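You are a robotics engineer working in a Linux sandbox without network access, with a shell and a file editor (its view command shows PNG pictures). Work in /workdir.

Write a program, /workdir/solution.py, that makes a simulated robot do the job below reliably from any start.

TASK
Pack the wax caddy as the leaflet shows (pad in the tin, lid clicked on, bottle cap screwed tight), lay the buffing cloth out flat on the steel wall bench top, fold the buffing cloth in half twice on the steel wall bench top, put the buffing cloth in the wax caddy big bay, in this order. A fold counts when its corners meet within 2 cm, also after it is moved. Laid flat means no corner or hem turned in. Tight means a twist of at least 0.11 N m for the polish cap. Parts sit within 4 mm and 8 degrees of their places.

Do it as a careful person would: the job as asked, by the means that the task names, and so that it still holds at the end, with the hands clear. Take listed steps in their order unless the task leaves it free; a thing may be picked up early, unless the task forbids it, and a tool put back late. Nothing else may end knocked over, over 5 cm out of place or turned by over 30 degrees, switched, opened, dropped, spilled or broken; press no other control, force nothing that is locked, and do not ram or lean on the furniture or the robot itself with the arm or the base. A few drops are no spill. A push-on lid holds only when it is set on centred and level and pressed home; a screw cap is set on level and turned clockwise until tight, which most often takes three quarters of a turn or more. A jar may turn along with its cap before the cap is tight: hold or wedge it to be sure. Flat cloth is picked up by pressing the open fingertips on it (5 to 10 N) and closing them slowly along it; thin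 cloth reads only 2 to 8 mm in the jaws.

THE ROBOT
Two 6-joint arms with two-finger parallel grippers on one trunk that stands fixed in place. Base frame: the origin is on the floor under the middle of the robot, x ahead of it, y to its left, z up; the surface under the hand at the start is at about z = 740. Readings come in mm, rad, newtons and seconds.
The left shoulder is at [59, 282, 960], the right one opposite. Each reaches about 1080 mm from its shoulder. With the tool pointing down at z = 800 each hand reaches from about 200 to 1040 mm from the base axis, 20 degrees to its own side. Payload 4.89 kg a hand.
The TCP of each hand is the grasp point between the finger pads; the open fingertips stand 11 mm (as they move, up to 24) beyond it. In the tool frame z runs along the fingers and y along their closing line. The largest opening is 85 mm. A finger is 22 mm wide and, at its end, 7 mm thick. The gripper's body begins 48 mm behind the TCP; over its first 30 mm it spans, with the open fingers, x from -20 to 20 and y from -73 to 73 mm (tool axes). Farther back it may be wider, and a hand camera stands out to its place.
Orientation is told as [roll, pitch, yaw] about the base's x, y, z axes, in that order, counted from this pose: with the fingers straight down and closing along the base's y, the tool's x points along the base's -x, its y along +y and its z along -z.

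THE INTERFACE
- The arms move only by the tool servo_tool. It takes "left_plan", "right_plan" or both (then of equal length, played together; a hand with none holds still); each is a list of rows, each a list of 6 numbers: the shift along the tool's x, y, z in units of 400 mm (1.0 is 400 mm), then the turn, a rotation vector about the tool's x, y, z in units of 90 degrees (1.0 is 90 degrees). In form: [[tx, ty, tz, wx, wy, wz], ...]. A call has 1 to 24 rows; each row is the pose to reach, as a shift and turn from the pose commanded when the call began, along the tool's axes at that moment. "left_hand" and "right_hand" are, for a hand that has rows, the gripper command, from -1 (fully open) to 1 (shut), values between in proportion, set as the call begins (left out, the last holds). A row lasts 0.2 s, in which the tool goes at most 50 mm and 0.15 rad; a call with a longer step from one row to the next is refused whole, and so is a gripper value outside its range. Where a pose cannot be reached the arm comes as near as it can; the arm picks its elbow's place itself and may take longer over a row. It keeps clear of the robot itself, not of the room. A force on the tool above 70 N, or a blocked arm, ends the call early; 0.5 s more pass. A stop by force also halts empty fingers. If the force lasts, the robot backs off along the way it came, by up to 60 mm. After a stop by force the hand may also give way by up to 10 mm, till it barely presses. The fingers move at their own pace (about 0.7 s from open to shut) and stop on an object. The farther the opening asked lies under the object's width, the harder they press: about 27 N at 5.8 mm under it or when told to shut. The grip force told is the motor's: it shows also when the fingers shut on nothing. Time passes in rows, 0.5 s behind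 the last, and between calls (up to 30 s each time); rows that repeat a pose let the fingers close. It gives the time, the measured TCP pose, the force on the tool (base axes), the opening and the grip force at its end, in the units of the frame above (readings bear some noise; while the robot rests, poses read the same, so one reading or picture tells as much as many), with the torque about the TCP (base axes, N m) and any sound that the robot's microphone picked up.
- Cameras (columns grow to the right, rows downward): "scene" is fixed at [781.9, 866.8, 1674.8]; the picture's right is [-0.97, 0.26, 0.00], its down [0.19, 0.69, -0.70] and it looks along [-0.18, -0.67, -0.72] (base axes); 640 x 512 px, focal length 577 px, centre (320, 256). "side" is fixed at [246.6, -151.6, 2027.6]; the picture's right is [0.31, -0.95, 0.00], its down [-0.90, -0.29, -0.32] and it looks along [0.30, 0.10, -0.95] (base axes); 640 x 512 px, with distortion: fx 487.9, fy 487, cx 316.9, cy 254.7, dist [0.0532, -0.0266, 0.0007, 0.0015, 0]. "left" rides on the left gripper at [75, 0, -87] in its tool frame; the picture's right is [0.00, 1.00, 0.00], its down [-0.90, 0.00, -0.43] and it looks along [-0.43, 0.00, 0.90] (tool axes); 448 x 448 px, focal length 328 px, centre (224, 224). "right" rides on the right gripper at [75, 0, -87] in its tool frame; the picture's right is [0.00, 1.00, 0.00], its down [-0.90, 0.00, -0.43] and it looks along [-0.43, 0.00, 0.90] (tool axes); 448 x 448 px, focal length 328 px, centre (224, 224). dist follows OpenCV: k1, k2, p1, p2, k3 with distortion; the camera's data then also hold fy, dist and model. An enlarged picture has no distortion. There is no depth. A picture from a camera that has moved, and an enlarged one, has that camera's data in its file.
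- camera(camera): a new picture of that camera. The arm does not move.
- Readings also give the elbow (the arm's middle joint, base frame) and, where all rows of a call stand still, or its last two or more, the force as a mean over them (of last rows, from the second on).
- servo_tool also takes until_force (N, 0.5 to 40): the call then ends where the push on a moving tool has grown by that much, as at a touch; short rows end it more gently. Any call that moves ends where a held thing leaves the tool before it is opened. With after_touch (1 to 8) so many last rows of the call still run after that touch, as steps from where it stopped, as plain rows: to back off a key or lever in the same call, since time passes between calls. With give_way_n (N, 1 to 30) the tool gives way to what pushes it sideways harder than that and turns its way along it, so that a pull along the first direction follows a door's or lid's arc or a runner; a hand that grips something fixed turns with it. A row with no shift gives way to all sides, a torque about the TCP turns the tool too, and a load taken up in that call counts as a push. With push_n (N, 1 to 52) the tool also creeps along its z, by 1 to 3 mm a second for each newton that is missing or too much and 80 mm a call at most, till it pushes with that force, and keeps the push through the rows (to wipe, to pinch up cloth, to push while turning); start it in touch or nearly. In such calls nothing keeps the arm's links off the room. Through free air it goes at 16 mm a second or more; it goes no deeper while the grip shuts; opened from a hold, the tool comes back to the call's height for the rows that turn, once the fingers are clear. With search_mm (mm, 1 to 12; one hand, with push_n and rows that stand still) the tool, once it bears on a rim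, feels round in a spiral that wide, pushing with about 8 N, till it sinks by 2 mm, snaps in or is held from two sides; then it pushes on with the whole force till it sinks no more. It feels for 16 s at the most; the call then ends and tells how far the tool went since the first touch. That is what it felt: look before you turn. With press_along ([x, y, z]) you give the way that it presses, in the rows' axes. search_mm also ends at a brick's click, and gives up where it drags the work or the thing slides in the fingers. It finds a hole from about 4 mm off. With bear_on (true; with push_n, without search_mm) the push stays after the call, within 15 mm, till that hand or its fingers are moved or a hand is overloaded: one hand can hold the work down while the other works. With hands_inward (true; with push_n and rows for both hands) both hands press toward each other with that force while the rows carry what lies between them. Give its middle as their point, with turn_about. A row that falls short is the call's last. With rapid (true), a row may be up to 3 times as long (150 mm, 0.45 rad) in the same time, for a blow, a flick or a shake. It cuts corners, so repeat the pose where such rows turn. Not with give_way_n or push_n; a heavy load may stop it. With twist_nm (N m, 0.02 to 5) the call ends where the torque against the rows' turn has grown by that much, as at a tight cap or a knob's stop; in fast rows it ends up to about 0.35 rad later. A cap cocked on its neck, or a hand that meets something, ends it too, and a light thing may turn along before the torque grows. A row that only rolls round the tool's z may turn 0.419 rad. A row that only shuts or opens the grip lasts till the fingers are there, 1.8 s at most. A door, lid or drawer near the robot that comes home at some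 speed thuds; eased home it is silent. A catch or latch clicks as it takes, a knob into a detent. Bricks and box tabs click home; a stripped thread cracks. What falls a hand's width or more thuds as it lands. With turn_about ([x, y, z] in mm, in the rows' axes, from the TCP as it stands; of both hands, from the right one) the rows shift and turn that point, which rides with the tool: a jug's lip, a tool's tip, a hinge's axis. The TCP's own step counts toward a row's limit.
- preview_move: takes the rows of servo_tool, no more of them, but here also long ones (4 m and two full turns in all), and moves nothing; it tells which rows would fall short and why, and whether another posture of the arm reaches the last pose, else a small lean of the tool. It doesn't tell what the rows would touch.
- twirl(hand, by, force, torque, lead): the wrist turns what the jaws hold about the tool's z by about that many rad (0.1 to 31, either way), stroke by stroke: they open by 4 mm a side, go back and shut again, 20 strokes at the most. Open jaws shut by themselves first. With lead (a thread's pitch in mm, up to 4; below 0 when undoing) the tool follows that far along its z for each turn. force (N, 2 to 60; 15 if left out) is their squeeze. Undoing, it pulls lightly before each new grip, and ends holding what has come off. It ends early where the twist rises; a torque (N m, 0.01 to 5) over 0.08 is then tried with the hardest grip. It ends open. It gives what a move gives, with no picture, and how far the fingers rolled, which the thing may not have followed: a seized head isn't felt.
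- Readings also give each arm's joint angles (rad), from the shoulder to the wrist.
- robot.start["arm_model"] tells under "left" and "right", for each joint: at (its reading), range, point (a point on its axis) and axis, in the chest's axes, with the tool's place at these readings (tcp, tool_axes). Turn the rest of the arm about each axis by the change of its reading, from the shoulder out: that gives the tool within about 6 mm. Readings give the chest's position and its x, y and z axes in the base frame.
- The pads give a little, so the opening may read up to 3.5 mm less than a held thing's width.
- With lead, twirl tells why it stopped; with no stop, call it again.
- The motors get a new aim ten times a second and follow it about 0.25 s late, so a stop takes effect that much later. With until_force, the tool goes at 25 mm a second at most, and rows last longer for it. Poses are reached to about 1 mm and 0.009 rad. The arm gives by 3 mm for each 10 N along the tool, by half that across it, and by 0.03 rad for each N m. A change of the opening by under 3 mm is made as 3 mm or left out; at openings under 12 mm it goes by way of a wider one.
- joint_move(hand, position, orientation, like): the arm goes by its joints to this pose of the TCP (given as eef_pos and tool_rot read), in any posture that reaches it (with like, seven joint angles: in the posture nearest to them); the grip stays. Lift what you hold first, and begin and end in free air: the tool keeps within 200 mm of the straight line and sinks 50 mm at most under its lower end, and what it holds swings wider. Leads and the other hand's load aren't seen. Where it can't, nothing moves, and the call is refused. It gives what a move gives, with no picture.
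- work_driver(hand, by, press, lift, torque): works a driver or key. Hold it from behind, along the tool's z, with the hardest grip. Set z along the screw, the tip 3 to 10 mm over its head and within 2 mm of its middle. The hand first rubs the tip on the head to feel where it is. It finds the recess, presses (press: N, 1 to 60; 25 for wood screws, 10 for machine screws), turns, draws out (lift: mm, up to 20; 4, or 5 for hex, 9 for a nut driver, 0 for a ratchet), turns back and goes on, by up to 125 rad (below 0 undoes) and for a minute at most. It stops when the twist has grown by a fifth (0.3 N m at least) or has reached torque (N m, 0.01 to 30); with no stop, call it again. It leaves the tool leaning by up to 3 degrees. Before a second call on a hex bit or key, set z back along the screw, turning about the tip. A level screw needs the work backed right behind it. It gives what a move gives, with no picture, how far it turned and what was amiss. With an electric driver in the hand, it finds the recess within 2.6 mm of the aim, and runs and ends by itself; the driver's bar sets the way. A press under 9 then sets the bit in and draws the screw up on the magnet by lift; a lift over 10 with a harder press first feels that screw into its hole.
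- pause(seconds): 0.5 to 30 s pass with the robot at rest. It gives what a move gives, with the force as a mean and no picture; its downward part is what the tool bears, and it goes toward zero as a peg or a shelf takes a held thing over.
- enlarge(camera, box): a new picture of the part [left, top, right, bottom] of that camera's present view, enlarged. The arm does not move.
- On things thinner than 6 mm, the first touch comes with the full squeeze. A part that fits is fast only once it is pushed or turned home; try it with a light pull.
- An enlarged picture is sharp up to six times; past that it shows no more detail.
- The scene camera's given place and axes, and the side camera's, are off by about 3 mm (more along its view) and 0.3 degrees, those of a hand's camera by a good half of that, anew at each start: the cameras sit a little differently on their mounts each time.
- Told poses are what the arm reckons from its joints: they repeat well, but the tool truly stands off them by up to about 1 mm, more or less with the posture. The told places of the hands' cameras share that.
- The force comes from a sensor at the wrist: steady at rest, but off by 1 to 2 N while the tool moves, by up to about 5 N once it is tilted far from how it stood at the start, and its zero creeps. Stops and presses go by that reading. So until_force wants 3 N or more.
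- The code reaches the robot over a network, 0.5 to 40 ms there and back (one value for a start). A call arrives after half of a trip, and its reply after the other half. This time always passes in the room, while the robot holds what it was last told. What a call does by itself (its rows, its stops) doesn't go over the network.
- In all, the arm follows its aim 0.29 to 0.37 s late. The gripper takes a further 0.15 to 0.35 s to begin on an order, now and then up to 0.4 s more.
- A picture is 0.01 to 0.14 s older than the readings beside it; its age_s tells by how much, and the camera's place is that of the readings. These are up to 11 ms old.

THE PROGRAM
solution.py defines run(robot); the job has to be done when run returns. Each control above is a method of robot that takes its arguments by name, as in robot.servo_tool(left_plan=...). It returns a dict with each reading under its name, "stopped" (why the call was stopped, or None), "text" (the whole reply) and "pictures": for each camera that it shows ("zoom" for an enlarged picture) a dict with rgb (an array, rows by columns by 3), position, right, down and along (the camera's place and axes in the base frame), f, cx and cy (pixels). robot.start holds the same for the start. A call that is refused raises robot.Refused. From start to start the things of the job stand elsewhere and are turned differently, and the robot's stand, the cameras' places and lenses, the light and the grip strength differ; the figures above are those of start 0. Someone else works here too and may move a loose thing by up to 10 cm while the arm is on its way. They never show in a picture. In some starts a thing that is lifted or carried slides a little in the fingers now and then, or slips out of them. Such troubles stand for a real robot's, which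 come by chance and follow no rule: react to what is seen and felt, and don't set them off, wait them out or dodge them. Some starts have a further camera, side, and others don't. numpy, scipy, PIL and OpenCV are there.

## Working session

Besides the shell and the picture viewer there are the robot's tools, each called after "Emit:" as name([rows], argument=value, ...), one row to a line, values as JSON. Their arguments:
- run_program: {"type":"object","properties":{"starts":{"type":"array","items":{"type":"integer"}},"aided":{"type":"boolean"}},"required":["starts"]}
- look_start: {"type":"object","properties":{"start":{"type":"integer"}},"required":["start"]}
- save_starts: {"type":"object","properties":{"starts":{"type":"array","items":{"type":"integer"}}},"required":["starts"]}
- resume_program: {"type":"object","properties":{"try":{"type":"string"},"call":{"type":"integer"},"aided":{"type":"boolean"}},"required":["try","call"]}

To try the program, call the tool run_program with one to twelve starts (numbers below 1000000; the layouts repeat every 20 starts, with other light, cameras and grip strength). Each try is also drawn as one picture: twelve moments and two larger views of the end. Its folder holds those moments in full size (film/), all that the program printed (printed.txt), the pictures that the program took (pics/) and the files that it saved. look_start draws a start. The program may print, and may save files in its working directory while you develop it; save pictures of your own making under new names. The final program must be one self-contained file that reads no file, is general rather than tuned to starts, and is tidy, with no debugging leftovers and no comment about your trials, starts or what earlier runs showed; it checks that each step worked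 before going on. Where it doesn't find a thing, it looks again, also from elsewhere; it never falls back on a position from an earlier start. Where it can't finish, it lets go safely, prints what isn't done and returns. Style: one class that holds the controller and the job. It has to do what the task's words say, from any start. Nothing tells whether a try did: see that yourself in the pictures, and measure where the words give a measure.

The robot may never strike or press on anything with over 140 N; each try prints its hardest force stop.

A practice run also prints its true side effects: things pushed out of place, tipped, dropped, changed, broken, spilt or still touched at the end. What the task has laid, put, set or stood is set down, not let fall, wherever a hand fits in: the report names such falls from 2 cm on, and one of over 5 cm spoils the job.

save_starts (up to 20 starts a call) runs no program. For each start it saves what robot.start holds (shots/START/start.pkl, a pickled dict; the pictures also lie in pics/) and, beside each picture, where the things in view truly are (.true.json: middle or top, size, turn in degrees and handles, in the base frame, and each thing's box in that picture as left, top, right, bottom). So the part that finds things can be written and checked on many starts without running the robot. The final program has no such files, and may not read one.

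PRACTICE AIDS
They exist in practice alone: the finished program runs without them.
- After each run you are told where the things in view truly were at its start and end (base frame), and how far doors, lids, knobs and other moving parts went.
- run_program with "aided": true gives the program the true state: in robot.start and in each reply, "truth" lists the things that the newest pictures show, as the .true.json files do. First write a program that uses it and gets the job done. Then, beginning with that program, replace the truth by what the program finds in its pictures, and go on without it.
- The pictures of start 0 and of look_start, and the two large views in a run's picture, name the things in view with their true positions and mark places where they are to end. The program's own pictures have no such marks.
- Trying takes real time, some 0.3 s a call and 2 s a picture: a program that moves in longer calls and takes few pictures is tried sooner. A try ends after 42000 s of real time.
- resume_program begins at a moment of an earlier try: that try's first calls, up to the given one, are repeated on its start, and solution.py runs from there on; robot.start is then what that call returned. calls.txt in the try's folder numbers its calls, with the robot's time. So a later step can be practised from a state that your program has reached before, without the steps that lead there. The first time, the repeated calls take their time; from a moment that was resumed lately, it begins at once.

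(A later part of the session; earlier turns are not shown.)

```bash
cd /workdir && cat src/60_cloth.py
```

```text
    # --------------------------------------------------------- handling the cloth

    def leaning(self, xy, z, yaw, forward=(0, 0), lean=0.0):
        """The pose with the shut fingertips at xy and z and the hand leaning forward over them."""
        turn = Rotation.from_rotvec([-lean * forward[1], lean * forward[0], 0]) * Rotation.from_euler("z", yaw)
        roll, pitch, about = turn.as_euler("xyz")
        return np.array([*([*xy, z] + turn.apply([0, 0, self.tip(0)])), roll, pitch, yaw + self.wrap(about - yaw)])

    def spatula(self, xy, z, yaw, forward, opening):
        """The leaning pose in which the lower of the open fingertips is at xy and z."""
        pose = self.leaning(xy, z, yaw, forward, SLANT)
        _, closing, fingers = self.axes(pose).T
        pose[:3] += np.sign(closing[2]) * closing * opening / 2 + (self.tip(0) - self.tip(opening)) * fingers
        return pose

    def abreast(self, way, width, **options):
        """Moves both hands, so far apart, through steps of (middle, z, turn of their line, yaws to it, lean)."""
        return self.follow(
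            {hand: [self.leaning(middle + self.turned([0, SIDE[hand] * width / 2], turn), z, turn + yaws[index], *lean)
                    for middle, z, turn, yaws, *lean in way] for index, hand in enumerate(HANDS)}, **options)

    @staticmethod
    def elbow_room(turn, twists):
        """How near the hands may come to each other when their line is turned so far from the y axis, and they are
        twisted so far from square to it, which may swing their cameras between them."""
        cameras = np.sin(np.clip(np.multiply(twists, (1, -1)), 0, QUARTER)).sum()
        return 132 + max(70 * np.sin(turn) ** 2, 38 * cameras)

    def awkward(self, hand, xy, yaw):
        """By how much (mm) a hand on the bench there would overreach or crowd what stands near."""
        gap = np.maximum(*self.gaps(self.leaning(xy, TABLE, yaw), 40, self.obstacles("cloth"))).min()
        return (3 * max(0, self.stretch(hand, xy) - REACH - 40) + max(0, 230 - xy[0]) + 3 * max(0, 5 - gap)
                + 200 * max(0, abs(yaw - self.heading(hand, xy)) - 2.8))

    def touch(self, spots, opening, push):
        """Presses the open fingertips on the cloth at {hand: (xy, yaw)}; False if a hand does not get there."""
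        grips = dict.fromkeys(spots, opening)
        hover = {hand: self.at(xy, 830, yaw) for hand, (xy, yaw) in spots.items()}
        self.fly({hand: self.detour(hand, pose, 900) for hand, pose in hover.items()}, grips)
        if not self.arrived(hover, 8):
            self.say("blocked")  # dev
            if len(spots) == 2:
                self.follow({hand: [self.pose(hand) + [0, 50 * SIDE[hand], 0, 0, 0, 0]] for hand in HANDS}, step=15)
            return False
        self.follow({hand: [self.at(xy, TABLE + 4 + self.tip(opening), yaw)] for hand, (xy, yaw) in spots.items()},
                    step=25)
        self.stand(grips, rows=3, push_n=push)
        return True

    def lift_off(self, hands):
        self.follow({hand: [self.raised(hand, 830)] for hand in hands}, step=25)

    def holds_cloth(self, *hands):
        return all(1.3 < self.opening(hand) < 20 for hand in hands)

    def pinch(self, spots, trials, slack=None, thickest=20, opening=PINCH):
        """Pinches the cloth up at the spots, the hands first pushing it together by slack, and tries the hold by
        lifting it to these heights; False, with the hands clear, if one of them has nothing or too much."""
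        self.log("spots", {h: (xy.round(), round(float(np.degrees(y)))) for h, (xy, y) in spots.items()})  # dev
        if not self.touch(spots, opening, 7):
            return False
        if slack is not None:
            self.follow({hand: [self.pose(hand) - [*(SIDE[hand] * slack / 2), 0, 0, 0, 0]] for hand in HANDS},
                        step=6, push_n=7)
        self.stand(dict.fromkeys(spots, 0), rows=2, push_n=7)
        self.say("shut", spots)  # dev
        pressing = {hand: self.pose(hand) for hand in spots}
        for height in trials:
            self.follow({hand: [pose + [0, 0, height, 0, 0, 0]] for hand, pose in pressing.items()}, step=20, hold=2)
            self.say("trial", spots)  # dev
            if not self.holds_cloth(*spots) or max(map(self.opening, spots)) > thickest:
                self.follow({hand: [pose + [0, 0, 3, 0, 0, 0]] for hand, pose in pressing.items()}, step=20)
                self.unpinch(spots, opening)
                return False
        return True

    def unpinch(self, hands, opening=PINCH):
        """Opens the pressing fingertips, which smooths out what they gathered, and lifts them off."""
        self.stand(dict.fromkeys(hands, opening + 6), rows=3, push_n=5)
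        self.lift_off(hands)

    # ---------------------------------------------------------------- laying flat

    def trail(self, hand, body):
        """Hangs the cloth from one hand and lays it down by drawing it over the bench; body: where it lay."""
        start = self.pose(hand)

        def plan(forward):
            yaw = start[5] + self.wrap(self.bearing(-forward) - self.bearing(body))
            ends = self.work - 260 * forward, self.work + 230 * forward
            return 20 * abs(yaw - start[5]) + sum(self.awkward(hand, xy, yaw) for xy in ends), yaw, forward, *ends
        _, yaw, forward, first, last = min(map(plan, DIAGONALS), key=lambda option: option[0])
        self.move(hand, self.raised(hand, 860), *self.detour(hand, self.at(first, 1174, yaw), 1174), step=40, hold=3)
        self.move(hand, *(self.leaning(first + run * forward, TABLE + z, yaw)
                          for run, z in ((140, 375), (268, 300), (365, 195), (420, 120))), step=148, rapid=True)
        self.move(hand, self.leaning(last, TABLE + 35, yaw), self.leaning(last - 20 * forward, TABLE + 3, yaw), step=20)
        self.say("trailed %s" % forward, [hand])  # dev
        self.unpinch([hand])

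    def hoist(self, corner, inset, thickest):
        """Shakes the cloth out by one corner; False if that is not caught."""
        holds = [(corner.xy + self.turned([inset, 12 * sense], self.bearing(leg)), self.bearing(leg) + half)
                 for sense, leg in zip((1, -1), corner.legs) for half in (QUARTER, -QUARTER)]
        hand, xy, yaw = min(((hand, xy, self.wrap(yaw)) for hand in HANDS for xy, yaw in holds),
                            key=lambda hold: self.stretch(*hold[:2]) + 10 * self.awkward(*hold) + 10 * abs(hold[2]))
        self.park(OTHER[hand])
        if not self.pinch({hand: (xy, yaw)}, (25, 60), thickest=thickest):
            return False
        self.trail(hand, corner.inward)
        return True

    def holds_along(self, corners, heights, sense, inset):
        """The holds from which the other hand is reached anticlockwise (sense 1) or clockwise (-1)."""
        holds = []
        for corner in corners:
            onward = corner.legs[sense < 0]
            xy = corner.xy + self.turned([inset, 12 * sense], self.bearing(onward))
            holds.append(Hold(xy, onward, corner.doubt, True))
        for index in range(0, len(self.cloth), 12):
            behind, ahead = self.cloth.take([index - 20 * sense, index + 20 * sense], 0, mode="wrap")
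            onward = self.unit(ahead - behind)
            doubt = 3 + self.bulk(heights, index) + (40 - np.linalg.norm(ahead - behind)) / 2
            holds.append(Hold((ahead + behind) / 2 + self.turned(12 * onward, sense * QUARTER), onward, doubt, False))
        return [hold._replace(doubt=hold.doubt + self.overhang(hold) / 3) for hold in holds]

    def overhang(self, hold):
        """By how much (mm) the two open fingertips miss standing well inside the outline."""
        border = self.cloth.astype(np.float32)
        return sum(max(0, 4 - cv2.pointPolygonTest(border, tuple(hold.xy + finger * hold.onward), True))
                   for finger in (-21, 21))

    @staticmethod
    def repeats(xy, tried):
        """What speaks against a spot near those that were tried in vain."""
        return 1.5 * sum(np.linalg.norm(xy - other) < 30 for other in tried)

    def pairing(self, left, right, tried):
        """How poor two holds are as the ends of one hem, and the hands' spots there."""
        across = left.xy - right.xy
        turn, width = self.wrap(self.bearing(across) - QUARTER), np.linalg.norm(across)
        whole = left.at_corner and right.at_corner
        sure = max(left.doubt, right.doubt) < 2.5
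        twists = self.wrap(np.array([self.bearing(left.onward) + QUARTER, self.bearing(right.onward) - QUARTER]) - turn)
        cost = (3 * max(0, abs(turn) - 1.3) + max(0, self.elbow_room(turn, twists) + 22 - width) / 4
                + 3.5 * (width > CLOTH - 45) + (0 if whole else abs(width - 225) / 70))
        spots = {}
        for hand, hold, twist in zip(HANDS, (left, right), twists):
            spots[hand] = hold.xy, turn + twist
            cost += hold.doubt + (0.8 if sure else 2.2) * abs(twist) + self.repeats(hold.xy, tried)
        return cost, spots

    def best_hem(self, corners, heights, inset, tried):
        """The cost and the spots of the best hold for two hands, and the side (x) on which the cloth lies of them."""
        holds = {sense: self.holds_along(corners, heights, sense, inset) for sense in (1, -1)}
        pairs = [(*self.pairing(left, right, tried), side) for side in (1, -1)
                 for left in holds[side] for right in holds[-side] if left.at_corner or right.at_corner]
        pairs = [(cost + sum(self.awkward(hand, *spot) for hand, spot in spots.items()) / 8, spots, side)
                 for cost, spots, side in sorted(pairs, key=lambda pair: pair[0])[:200]]
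        return min(pairs, key=lambda pair: pair[0] + 1.2 * (pair[2] > 0))

    def take_hem(self, spots, thickest):
        """Pinches the cloth at both spots, lifts it and draws it taut; gives the width, or None if it is lost."""
        across = spots["left"][0] - spots["right"][0]
        turn = self.wrap(self.bearing(across) - QUARTER)
        twists = np.array([yaw for _, yaw in spots.values()]) - turn
        room = self.elbow_room(turn, twists)
        slack = min(PINCH, np.linalg.norm(across) - room)
        if not self.pinch(spots, (25, 70), slack * self.unit(across) if slack > 5 else None, thickest):
            return None
        left, right = (self.pose(hand)[:2] for hand in HANDS)
        middle = (left + right) / 2
        way = [(middle + (self.work - middle) * done, z, turn * (1 - done), twists * (1 - done))
               for done, z in ((0, 1036), (0.33, 1066), (0.67, 1066), (1, 1066))]
        self.abreast(way, max(room, 0.95 * np.linalg.norm(left - right)), step=40)
        self.say("lifted")  # dev
        if self.holds_cloth(*HANDS) and self.pose("left")[2] > 1050:
            self.abreast(way[-1:], 380, step=5, until_force=3)
            width = np.linalg.norm((self.pose("left") - self.pose("right"))[:2]) - 8
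            self.say("taut %.0f" % (width + 8))  # dev
            if self.holds_cloth(*HANDS):
                return width
        hand = "left" if self.holds_cloth("left") else "right"
        self.stand({OTHER[hand]: 40})
        self.park(OTHER[hand])
        self.trail(hand, self.work - self.pose(hand)[:2])
        return None

    def spread(self, width, side, style):
        """Lays the hanging cloth down so that it trails behind the held hem on this side (x).

        A brisk pull makes the lower hem land trailing, a swing before it makes it land flatter, and drawn up over
        the bench's edge it is unrolled from below."""
        def way(*steps):
            return [(self.work + (side * x, 0), TABLE + z, 0, (0, 0)) for x, z in steps]
        if style == "edge":
            edge = self.work[0] - self.caddy["bay"][0] + EDGE
            steps = (-70, 300), (50, 295), (50, 160), (-30, 175), (-130, 220), (-200, 200), (-330, 45)
            self.abreast(way(*((edge + x, z) for x, z in steps)), width, step=30)
        else:
            tall = 0.78 if width > 260 else 1
            steps = {"pull": ((195, 312), (53, 280), (-67, 195), (-132, 115), (-162, 70)),
                     "swing": ((-135, 335), (10, 335), (155, 335), (12, 305), (-98, 208), (-160, 90))}[style]
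            first, *rest = way(*((x, z * tall) for x, z in steps))
            self.abreast([first], width, step=35, hold=3)
            self.abreast(rest, width, step=149, rapid=True)
        self.say("drawn")  # dev
        self.abreast(way((-200, 26)), width, step=20)
        self.abreast(way((-192, 1)), width - 16, step=10)
        self.stand(dict.fromkeys(HANDS, 40), rows=3, push_n=5)
        self.follow({hand: [self.pose(hand) + [0, SIDE[hand] * 28, 0, 0, 0, 0]] for hand in HANDS}, step=6, push_n=5)
        self.lift_off(HANDS)

    def haul(self, side, far=80):
        """Draws the cloth along by its two corners on this side (x), which pulls out its wrinkles."""
        ways = {hand: np.array([side, SIDE[hand]]) for hand in HANDS}
        spots = {hand: (self.cloth[(self.cloth @ way).argmax()] - 20 * way, 0.0) for hand, way in ways.items()}
        room = min(far, min(185 - side * (xy[0] - self.work[0]) for xy, _ in spots.values()))
        apart = np.clip((CLOTH - 36 - np.linalg.norm(spots["left"][0] - spots["right"][0])) / 2, 3, 15)
        if room > 20 and self.touch(spots, 10, 5):
            self.follow({hand: [self.pose(hand) + [side * room, apart * SIDE[hand], 0, 0, 0, 0]] for hand in HANDS},
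                        step=12, push_n=5)
            self.lift_off(HANDS)

    def hem_ways(self, corner):
        """The ways along the side hem toward this corner, and from that hem inward."""
        end, side = np.sign(self.turned(corner - self.cloth.mean(0), -self.skew()))
        return self.turned([[end, 0], [0, -side]], self.skew())

    def sound_hem(self, corner):
        """A point of the side hem that leads to this corner where that hem is not turned in and leaves a hand room
        beside the caddy, or None."""
        along, inward = self.hem_ways(corner)
        for back in (140, 262):
            xy = self.cloth[np.linalg.norm(self.cloth - corner + back * along, axis=1).argmin()]
            if (xy - corner) @ inward < 10 and min(xy[1], corner[1]) > self.caddy["bay"][1] + 205:
                return xy
        return None

    def uncurl(self, corner, hem):
        """Opens a creased corner: one hand lifts the hem beside it, and the other slips a finger under that hem and
        draws its nearly shut jaws along it and over the corner. False if the cloth had to be moved, or was missed."""
        near, far = sorted((corner[0], hem[0]))
        shift = max(0, 335 - near) - max(0, far + 45 - self.leaflet[:, 0].min())
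        if abs(shift) > 8:
            self.haul(np.sign(shift), abs(shift) + 15)
            return False
        along, inward = self.hem_ways(corner)
        end, side, turn = np.sign(along[0]), -np.sign(inward[1]), self.skew()
        hand, holder = HANDS if side > 0 else HANDS[::-1]
        yaw, length = turn + side * QUARTER, (corner - hem) @ along
        self.park(hand)
        if not self.pinch({holder: (hem + 13 * inward, yaw)}, [20]):
            return False
        pressing, held = self.pose(holder) - [0, 0, 17, 0, 0, 0], hem + 12 * inward - 12 * along
        self.move(holder, self.leaning(held, TABLE + 55, yaw, inward, 0.75), step=15)
        self.fly({hand: self.detour(hand, self.at(hem + 30 * along - 150 * inward, 900, turn), 900)}, {hand: 70})
        for run, depth, z, roll, opening, lift in (
                (6, -40, 50, 0.6, 70, 55), (6, -12, 12, 0.6, 70, 55), (6, 24, 12, 0.6, 70, 55),
                (36, 24, 9, 0.2, 44, 50), (52, 25, 8, 0, 12, 32), (66, 26, 8, 0, 5, 20), (88, 26, 8, 0, 5, 14),
                (length - 46, 26, 8, 0, 5, 14), (length - 46, 26, 8, 0, 0, 14), (length + 5, 26, 8, 0, 6, 14)):
            xy = hem + run * along + depth * inward
            poses = {hand: self.spatula(xy, TABLE + z, turn + roll * end * side, -inward, opening),
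                     holder: self.leaning(held, TABLE + lift, yaw, inward, 0.75 * min(1, lift / 40))}
            self.follow({name: [pose] for name, pose in poses.items()}, step=20 if depth < 0 else 8,
                        grips={hand: opening})
            if not self.arrived(poses, 9):
                break
            self.short(poses); self.say("strip %d" % run)  # dev
            if self.PEEK and run > 30 and opening in (44, 5, 6): self.peek("s%d" % run, hand)  # dev
        self.move(hand, self.at(self.pose(hand)[:2] + (0, 110 * side), 900, turn), grip=12, step=30)
        self.park(hand)
        self.move(holder, pressing, step=10)
        self.unpinch([holder])
        return True

    def shake_out(self, heights, tried):
        """Lifts the cloth by its best holds and lays it down anew. Gives the side (x) on which it trails if a whole
        hem was held, 0 after any other hold, and None, with the spots added to tried, if nothing was caught."""
        corners = self.corners(heights)
        if not corners:
            return None
        inset, thickest = (30, 35, 26)[len(tried) // 2 % 3], 20 if tried else TWO_PLIES[1]
        cost, spots, side = self.best_hem(corners, heights, inset, tried)
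        corner = min(corners, key=lambda corner: corner.doubt + self.repeats(corner.xy, tried))
        self.log("pair %.1f" % cost, side)  # dev
        if self.share() > 0.6:
            self.vain = 0
        if cost + 2.5 * self.vain > 13 or (cost > 5 and corner.doubt < 1.5 and not self.hung):
            self.log("HOIST", corner.xy, round(corner.doubt, 1))  # dev
            tried += [corner.xy] * 2
            if not self.hoist(corner, inset, thickest):
                return None
            print("The cloth was shaken out by one corner.")
            self.vain, self.hung = 0, self.hung or corner.doubt < 1.5
            return 0
        self.log("SPREAD")  # dev
        tried += [xy for xy, _ in spots.values()]
        width = self.take_hem(spots, thickest)
        if width is None:
            return None
        whole = 180 < width < 235
        style = ("pull", "swing", "edge" if side < 0 else "swing")[self.lays % 3] if whole else "pull"
        self.log("FLING " + style)  # dev
        self.spread(width, side, style)
        print(f"The cloth was laid down from two holds {width:.0f} mm apart.")
        self.lays += whole
        self.vain += 1
        return side * whole

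    def flatten(self, hung):
        """Works the cloth till it is seen to lie flat: shakes it out, hauls it smooth and opens creased corners."""
        around, tried, hauls, uncurls = self.cloth.mean(0), [], [], 4
        self.vain, self.hung = 0 if hung else 6, hung
        for _ in range(ROUNDS):
            heights = self.view_cloth(around)
            around, tips = self.cloth.mean(0), list(self.tips(heights))
            self.viewed(self.corners(heights))  # dev
            flat, worst = self.lies_flat(tips), max(tips, key=lambda tip: tip.flaw)
            hem = self.sound_hem(worst.xy) if self.share() > 0.82 and worst.flaw > 14 and uncurls else None
            print(f"The cloth lies {self.share():.0%} open.")
            if flat and (worst.flaw < 22 or hem is None):
                return
            if self.share() > 0.72 and (len(hauls) == 2 or hauls and not flat and worst.flaw < 25):
                self.log("HAUL")  # dev
                self.haul(hauls.pop())
            elif hem is not None:
                self.log("UNCURL", worst.xy, hem)  # dev
                hauls = [np.sign(worst.xy[0] - around[0])] if self.uncurl(worst.xy, hem) else []
                uncurls -= 1
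            else:
                side, hauls = self.shake_out(heights, tried), []
                if side is not None:
                    around, tried, uncurls = self.work, [], 4
                if side:
                    hauls = [-side, side]
        raise Unfinished("the cloth could not be laid flat")
```

```bash
cd /workdir && cat src/50_outline.py src/70_fold.py src/90_main.py
```

```text
    # ----------------------------------------------------------- seeing the cloth

    def trace(self, views, middle, half):
        """The cloth's outline, anticlockwise in steps of 1 mm, and its height, from the shift between views."""
        points = self.grid(middle - half, middle + half, 1.0)
        tints = np.array([self.tint(cv2.GaussianBlur(self.sample(pic, points, TABLE + 1), (0, 0), 0.8), "purple")
                          for pic in views])
        merged = self.mean_seen(tints)
        cells = self.outline(merged > 0.5).astype(float)
        if len(cells) < 200:
            raise Unfinished("the cloth was lost from view")
        if cv2.contourArea(cells.astype(np.float32), True) < 0:
            cells = cells[::-1]
        cells = ndimage.gaussian_filter1d(cells, 1.2, axis=0, mode="wrap")
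        run = np.cumsum(np.linalg.norm(cells - np.roll(cells, 1, 0), axis=1))
        cells = np.stack([np.interp(np.arange(run[-1]), run, column, period=run[-1]) for column in cells.T], -1)
        outward = self.turned(np.roll(cells, -3, 0) - np.roll(cells, 3, 0), -QUARTER)
        outward /= np.linalg.norm(outward, axis=1, keepdims=True) + 1e-6
        cells += 0.5 * outward
        shifts, slants = [], []
        for pic, tint in zip(views, tints):
            mask = np.zeros(merged.shape, np.uint8)
            cv2.fillPoly(mask, [self.outline(np.where(np.isnan(tint), merged, tint) > 0.5)[:, ::-1].copy()], 1)
            depth = cv2.distanceTransform(mask, cv2.DIST_L2, 5) - cv2.distanceTransform(1 - mask, cv2.DIST_L2, 5)
            shifts.append(ndimage.map_coordinates(cv2.GaussianBlur(depth, (0, 0), 1), cells.T, order=1))
            lens = pic["position"]
            slants.append(((points[0, 0] + cells - lens[:2]) * outward).sum(1) / (lens[2] - TABLE))
        slants = np.array(slants) - np.mean(slants, 0)
        heights = (np.array(shifts) * slants).sum(0) / ((slants ** 2).sum(0) + 1e-6)
        return points[0, 0] + cells, heights - np.clip(np.percentile(heights, 15), -3, 2)

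    def corners(self, heights):
        """The points of the outline; doubt is small where it is square, sharp and low, as a free corner is."""
        border, count = self.cloth, len(self.cloth)
        ahead, behind = np.roll(border, -14, 0) - border, border - np.roll(border, 14, 0)
        bend = self.wrap(self.bearing(ahead.T) - self.bearing(behind.T))
        found = []
        for index in np.nonzero((bend == ndimage.maximum_filter1d(bend, 41, mode="wrap")) & (bend > 0.5))[0]:
            legs = [border[(index + side * np.arange(5, 26)) % count] for side in (1, -1)]
            ways = [self.unit(leg[11:].mean(0) - leg[:10].mean(0)) for leg in legs]
            crooked = max(np.std(leg @ self.turned(way, QUARTER)) for leg, way in zip(legs, ways))
            angle = self.wrap(self.bearing(ways[1]) - self.bearing(ways[0]) - QUARTER)
            inward = self.turned(ways[0], (angle + QUARTER) / 2)
            doubt = abs(angle) / 0.35 + crooked / 1.5 + self.bulk(heights, index)
            found.append(Corner(border[index] - 1.5 * inward, ways, inward, index, doubt))
        return found

    @staticmethod
    def bulk(heights, index):
        """A measure of how high the outline stands round one of its points."""
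        near, far = (np.clip(heights.take(index + np.arange(-span, span + 1), mode="wrap"), 0, 20).mean()
                     for span in (12, 40))
        return near / 3 + far / 8

    def share(self):
        """How much of the cloth's area its outline holds."""
        return cv2.contourArea(self.cloth.astype(np.float32)) / CLOTH ** 2

    def skew(self):
        """By how much the sides of the outline are turned from the base's axes."""
        return self.wrap(np.radians(cv2.minAreaRect(self.cloth.astype(np.float32))[2]), QUARTER)

    def squared(self):
        """The outline turned square to the base, and the indices of its four outermost points."""
        square = self.turned(self.cloth, -self.skew())
        return square, (square @ DIAGONALS.T).argmax(0)

    def in_bay(self):
        return np.abs(self.cloth - self.caddy["bay"]).max() < 108

    def open_way(self):
        """Where the free corners of the folded cloth point: far left on the bench, near left in the bay."""
        return DIAGONALS[int(self.in_bay())]

    def top_hem(self, pic, corner, outward, along):
        """How far inside a corner of the outline the top layer ends, from the shade on the layers under it."""
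        depths, runs, shades = np.arange(-36, 3, 0.4), np.arange(-42, -12, 0.6), []
        for slope in np.linspace(-0.2, 0.2, 11):
            points = corner + (depths[:, None] + slope * (runs + 8))[..., None] * outward + runs[:, None] * along
            shades.append(np.log(self.sample(pic, points, TABLE + 7).sum(-1) + 30).mean(1))
        drops = -np.nan_to_num(ndimage.gaussian_filter1d(shades, 1.5, order=1)).min(0) / 0.4
        hems = find_peaks(ndimage.gaussian_filter1d(drops, 1.5), height=0.014, prominence=0.006)[0]
        return -depths[hems[0]] if len(hems) else 0.0

    def stagger(self, pic):
        """How far apart the corners of the folded layers lie: the top one, and those that make the outline's step."""
        square, way = self.squared()[0], self.open_way()
        steps = square[(square @ (way * [[4, 1], [1, 4]]).T).argmax(0)]
        corner = self.turned((steps * np.sign(way)).max(0) * np.sign(way), self.skew())
        sides = self.turned(np.diag(np.sign(way)), self.skew())
        top = corner - sum(self.top_hem(pic, corner, out, along) * out for out, along in (sides, sides[::-1]))
        points = np.array([top, *self.turned(steps, self.skew())])
        return np.linalg.norm(points - points[:, None], axis=2).max()

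    def tips(self, heights):
        """The outline's four tips; a corner that is turned in makes a blunt one."""
        square, _ = self.squared()
        for way in DIAGONALS:
            depth = (square @ way).max() - square @ way
            local, place = ((part * np.sign(way)).max(0) * np.sign(way) for part in (square[depth < 90], square))
            short = max(local @ way, place @ way - 8) - (square @ way).max()
            yield Tip(self.turned(place, self.skew()), np.ptp(square[depth < 10] @ self.turned(way, QUARTER)) > 34,
                      short + 1.5 * heights[depth < 5].mean())

    def lies_flat(self, tips):
        """Tells whether the outline is the whole square, with four sharp corners and no dent in a hem."""
        square, indices = self.squared()
        ends = square[indices].astype(np.float32)
        dent = max(cv2.pointPolygonTest(ends, tuple(xy), True) for xy in square[::4])
        side = np.linalg.norm(ends - np.roll(ends, 1, 0), axis=1).min()
        if self.share() > 0.8: self.log("flat? side %.0f dent %.0f" % (side, dent), ["%.0f%s" % (t.flaw, "B" * int(t.blunt)) for t in tips])  # dev
        return not any(tip.blunt for tip in tips) and self.share() > 0.965 and side > CLOTH - 17 and dent < 9

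    def look_from(self, hand, pose):
        """Clears the other hand away and takes this one, opened, to a viewing pose."""
        self.park(OTHER[hand])
        self.fly({hand: self.detour(hand, pose, 900)}, {hand: 85})

    def spot_cloth(self, hand, around, half):
        """Looks down on where the cloth should be, or searches the bench; gives the picture and its middle."""
        for _ in range(4):
            self.look_from(hand, self.vantage(hand, around, 520))
            pic = self.picture(hand, [*around, TABLE], half)
            found = self.find_heap([pic])
            if not found:
                self.survey([])
            middle = (self.cloth.min(0) + self.cloth.max(0)) / 2
            if found and np.abs(self.cloth - around).max() < half - 15:
                return pic, middle
            around, half = middle, 310
        raise Unfinished("the cloth could not be seen as a whole")

    def view_cloth(self, around):
        """Traces the cloth from above and from four sides; gives the heights along its outline."""
        pic, middle = self.spot_cloth("left", around, 310)
        views = [pic]
        for offset in ((-190, 0), (0, -190), (190, 0), (0, 190)):
            self.fly({"left": [self.vantage("left", middle, 410, offset)]})
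            views.append(self.picture("left", [*middle, TABLE], 250))
        self.cloth, heights = self.trace(views, middle, 270)
        return heights

    def gauge(self, hand, around, half):
        """Measures the flat or folded cloth, or gives None if it is not seen.

        The two views are half a turn apart, so that the camera's own error cancels."""
        seen = []
        for yaw in (QUARTER, -QUARTER):
            self.look_from(hand, self.eye(around, 200 + 1.5 * half, yaw=yaw))
            self.note(self.robot.pause(seconds=0.5))
            pic = self.picture(hand, [*around, TABLE], half)
            if not self.find_heap([pic]):
                return None
            self.cloth = self.trace([pic], around, half)[0]
            square, tips = self.squared()
            halves = (square[tips] + square[np.roll(tips, -1)]) / 2
            middles = self.cloth[np.linalg.norm(square - halves[:, None], axis=2).argmin(1)]
            seen.append((middles, np.ptp(square, axis=0), self.stagger(pic)))
        self.gauged([one[0] for one in seen], [one[1] for one in seen]); self.log([one[2] for one in seen])  # dev
        return Square(*(np.mean(both, 0) for both in zip(*seen)))

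    def outermost(self, pic, around, way):
        """The corner of the lying cloth that is near around and points this way, or None."""
        points = self.grid(around - 35, around + 35, 0.7)
        purple = cv2.blur(np.nan_to_num(self.tint(self.sample(pic, points, TABLE + 2), "purple")), (3, 3)) > 0.5
        if purple.mean() < 0.02:
            return None
        corner = points[purple][(points[purple] @ way).argmax()]
        return corner if np.abs(corner - around).max() < 32 else None

    # -------------------------------------------------------- folding and stowing

    def fold_across(self, middles):
        """Lifts the cloth at both ends of the crease till its halves hang, and lays them down toward the caddy."""
        near, far = middles[[1, 3]]
        along = self.unit(far - near)
        turn, yaws = self.wrap(self.bearing(along) - QUARTER), (QUARTER, QUARTER)
        ends = far - 12 * along, near + 12 * along
        if not self.pinch({hand: (xy, turn + QUARTER) for hand, xy in zip(HANDS, ends)}, [20]):
            return False
        width = np.linalg.norm(ends[0] - ends[1]) + 1
        last = np.array([min(680, self.leaflet[:, 0].min() - 45) - CLOTH / 2, self.work[1] - 56])
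        while self.span("left", self.leaning(last + (width / 2, 0), TABLE + 14, 0.0, (0, -1), STEEP)) > 785:
            last[1] += 3

        def way(*steps):
            return [(last + (0, back), TABLE + z, -QUARTER, yaws, (0, -1), lean * STEEP) for back, z, lean in steps]
        self.abreast([(np.mean(ends, 0), TABLE + 155, turn, yaws), *way((290, 148, 0))], width, step=25, hold=3)
        self.abreast(way((155, 115, 0.15), (100, 70, 0.45)), width, step=148, turn=0.4, rapid=True)
        self.abreast(way((60, 42, 0.85), (25, 25, 1), (0, 14, 1)), width, step=20)
        self.say("fold1 laid")  # dev
        return True

    def withdraw(self, opening, shifts):
        """Opens the hands, draws them off the cloth by {hand: shift} and raises them."""
        self.stand(dict.fromkeys(shifts, opening))
        self.follow({hand: [self.pose(hand) + [*shift, 0, 0, 0] + [0, 0, up, 0, 0, 0] for up in (0, 80)]
                     for hand, shift in shifts.items()}, step=12)

    def view_strip(self, heel):
        """The near and the far open corner of the once folded cloth, or None if its layers do not cover."""
        middle = heel + (CLOTH / 2, CLOTH / 4)
        self.fly({"left": [self.raised("left", 930), self.eye(middle, 400, (0, 90))]}, {"left": 85})
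        self.note(self.robot.pause(seconds=0.5))
        pic = self.picture("left", [*middle, TABLE], 200)
        far, near, hinge = (self.outermost(pic, middle + np.sign(way) * (CLOTH / 2, CLOTH / 4), way)
                            for way in DIAGONALS[[0, 1, 3]])
        self.log("STRIP heel", heel, "near", near, "far", far, "hinge", hinge); self.report()  # dev
        if any(xy is None for xy in (far, near, hinge)):
            return None
        covered = np.linalg.norm(far - near) < CLOTH + 12 and np.linalg.norm(far - hinge) < CLOTH / 2 + 8
        return (near, far) if covered else None

    def catch_hem(self, heel, corner, entry):
        """While the right hand lifts the strip by its heel, the left one slips a finger under the near hem, entry
        from the crease, runs along that hem to the open corner and shuts on both layers."""
        def left(x, y, z, opening):
            return self.spatula(heel + (x, y), TABLE + z, -QUARTER, (-1, 0), opening)

        def right(x, y, z):
            return self.leaning(heel + (x, y), TABLE + z, 0.0, (0, -1), STEEP)
        x, y = corner - heel
        self.fly({"left": [self.at(heel + (0, 150), 900, -QUARTER)]}, {"left": 76})
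        for *place, opening, lifted, step in (
                (-20, 85, 60, 76, (20, 26, 42), 20), (-14, entry, 8, 76, (20, 26, 42), 20),
                (22, entry, 8, 76, (20, 26, 42), 10), (22, 48, 9, 44, (20, 26, 42), 6),
                (20, 64, 9, 12, (18, 24, 34), 6), (20 + x / 2, 94, 7.4, 12, (16, 21, 26), 10),
                (21 + x, y - 21, 7.4, 12, (15, 19, 22), 10)):
            self.follow({"left": [left(*place, opening)], "right": [right(*lifted)]}, step=step, turn=0.11,
                        grips={"left": opening})
            self.short({"left": left(*place, opening), "right": right(*lifted)})  # dev
            if place[1] == entry or self.PEEK and place[1] < 70: self.peek("at%d_%d" % tuple(place[:2]))  # dev
        self.stand({"left": 0})
        self.peek("caught")  # dev
        return self.holds_cloth(*HANDS) and self.opening("left") > TWO_PLIES[0]

    def swing(self, far, turn, width, *way):
        """Moves the held hem along the strip through steps of (x, z, lean, twist): the place of the left fingertips
        from the far corner, their lean, and the twist of the right hand, which holds the hem nearer to its edge."""
        ahead, aside = self.turned(np.eye(2), turn)
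        paths = {hand: [] for hand in HANDS}
        for x, z, lean, twist in way:
            xy = far + x * ahead - INSET * aside
            paths["left"].append(self.leaning(xy, TABLE + z, turn - QUARTER, ahead, lean))
            paths["right"].append(self.leaning(xy - 9 * np.cos(twist) * ahead - width * aside,
                                               TABLE + z + 9 * np.sin(twist), turn - twist, -aside, STEEP))
        self.follow(paths, step=20, turn=0.11)
        self.short({hand: path[-1] for hand, path in paths.items()})  # dev

    def fold_over(self, far):
        """Draws the strip back from the leaflet and lays the held hem over onto the far one, which the left camera
        keeps in sight and which can only come nearer; gives the middle of the folded cloth."""
        y = self.fingertips("left")[1]
        width = y - self.fingertips("right")[1]
        far = np.array([min(far[0] - 40, self.leaflet[:, 0].min() - 150), y + INSET])
        near = far - (CLOTH - 10, 0)
        self.swing(far, 0.0, width, (-258, 50, -0.4, 0.6), (-222, 83, -0.5, 0.87))
        for step in ((-138, 134, -0.1, QUARTER), (-75, 106, 0.3, 2.0), (-41, 59, 0.5, 2.35), (-12, 17, 0.6, 2.7)):
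            self.note(self.robot.pause(seconds=0.5))
            seen = self.outermost(self.picture("left", [*far, TABLE], 70), far, DIAGONALS[0])
            self.log("FAR expected", far, "seen", seen, "tips", self.fingertips("left")); self.report()  # dev
            if seen is not None:
                far = np.array([min(far[0], seen[0] - 2), seen[1] - 2])
            self.swing(far, self.bearing(far - near), width, step)
        self.peek("laid")  # dev
        self.withdraw(15, {"left": (26, 0, 10), "right": (0, -22, 16)})
        return far - CLOTH / 4

    def fold_twice(self):
        """Folds the flat cloth and measures it; None if a fold went wrong."""
        for _ in range(4):
            flat = self.gauge("left", self.cloth.mean(0), 210)
            if flat is None or flat.size.min() < CLOTH - 20:
                return None
            if self.fold_across(flat.middles):
                break
        else:
            return None
        heel, back_off = self.fingertips("right")[:2] - (12, 18), (0, -17, 14)
        held = self.holds_cloth(*HANDS)
        self.withdraw(24, {"left": back_off})
        for entry in (30, 20):
            corners = self.view_strip(heel) if held else None
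            if corners is None:
                break
            if self.catch_hem(heel, corners[0], entry):
                return self.gauge("right", self.fold_over(corners[1]), 140)
            self.withdraw(24, {"left": (-30, 0, 15)})
            held = self.holds_cloth("right")
        self.withdraw(24, {"right": back_off})
        return None

    def unfold(self):
        """Shakes a folded cloth out by a corner that is free after either fold; False if it did not."""
        heights = np.zeros(len(self.cloth)) if self.in_bay() else self.view_cloth(self.work)
        corners = self.corners(heights)
        if not corners or self.share() > 0.6:
            return False
        return self.hoist(max(corners, key=lambda corner: corner.xy @ self.open_way()), 30, TWO_PLIES[1])

    def stow(self, middles, heel):
        """Takes the folded cloth by the corner where all its layers join, the one nearest to heel, and draws it
        cornerwise over the caddy's rim into the bay; gives where that corner then is."""
        centre = middles.mean(0)
        heel = min(middles + np.roll(middles, 1, 0) - centre, key=lambda xy: np.linalg.norm(xy - heel))
        ahead, forward = self.unit(heel - centre), DIAGONALS[3]
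        depth, opening = 23, 56
        start, end = heel - depth * ahead, self.caddy["bay"] + (98 - depth) * forward
        if not self.pinch({"right": (start, self.bearing(-ahead))}, [15], opening=opening):
            return heel
        self.report()  # dev
        turns = [start, end - np.clip((end - start) @ forward, 0, 330) * forward, end]
        tail, way = centre, [self.leaning(start, TABLE + 20, self.bearing(-ahead))]
        for first, second in zip(turns, turns[1:]):
            for xy in np.linspace(first, second, int(np.linalg.norm(second - first) / 20) + 2)[1:]:
                tail = xy + 70 * self.unit(tail - xy)
                z = np.interp(np.linalg.norm(xy - end), (0, 60, 260, 330), (760, 800, 800, 760))
                way.append(self.leaning(xy, z, self.bearing(tail - xy)))
        self.move("right", *way, self.leaning(end, 750, way[-1][5]), step=25)
        self.say("in bay", ["right"]); self.report()  # dev
        heel = self.pose("right")[:2] + depth * forward
        self.unpinch(["right"], opening)
        return heel

    def stow_folded(self, folded):
        """Puts the folded cloth in the bay and measures it there; None if it came apart or did not get in."""
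        heel = folded.middles.mean(0) - 100
        for _ in range(3):
            heel = self.stow(folded.middles, heel)
            folded = self.gauge("right", self.spot_cloth("right", heel, 310)[1], 140)
            if folded is None or folded.size.max() > 180:
                break
            if self.in_bay():
                return folded
        return None

    def is_even(self, folded, limit, slack):
        """Tells whether the folded cloth is a quarter of the flat one, within slack, and its corners meet."""
        if folded is None:
            return False
        print(f"{'In the bay' if self.in_bay() else 'On the bench'}, the folded cloth measures "
              f"{folded.size[0]:.0f} by {folded.size[1]:.0f} mm, and its corners lie {folded.stagger:.0f} mm apart.")
        return folded.stagger < limit and np.all(np.abs(folded.size - CLOTH / 2 - (2, 5)) < slack)

    def do_cloth(self):
        """Lays the cloth flat, folds it and stows it; all of that anew if its corners do not meet or stay together."""
        self.work = np.array([min(760, self.leaflet[:, 0].min() - 45) - 195, max(self.caddy["bay"][1] + 380, 10)])
        for attempt, limit in enumerate(STAGGERS):
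            self.flatten(hung=attempt > 0 and self.unfold())
            folded = self.fold_twice()
            if self.is_even(folded, limit, (8, 10)) and self.is_even(self.stow_folded(folded), limit, (20, 20)):
                return
            print("The folds did not come out right.")
        raise Unfinished("the cloth could not be folded evenly")

    # ------------------------------------------------------------------- the job

    def let_down(self):
        """Lowers whatever a hand still holds till it bears, and opens the hand."""
        for hand in HANDS:
            if self.state[hand + "_grip_force"] > 2 and self.opening(hand) > 0.7:
                pose = self.pose(hand)
                self.move(hand, self.at(pose, TABLE + 28, pose[5]), step=5, until_force=4)
                self.stand({hand: min(85, self.opening(hand) + 12)})

    def do(self):
        steps = ["pack the caddy", "lay the cloth flat, fold it twice and put it in the bay"]
        try:
            self.pack_caddy()
            steps.pop(0)
            self.do_cloth()
            print("The job is done.")
        except (Unfinished, self.robot.Refused) as trouble:
            print(f"Stopped, as {trouble}. Not done: {'; '.join(steps)}.")
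            self.let_down()
        for hand in HANDS:
            self.park(hand)


def run(robot):
    WaxKitJob(robot).do()
```

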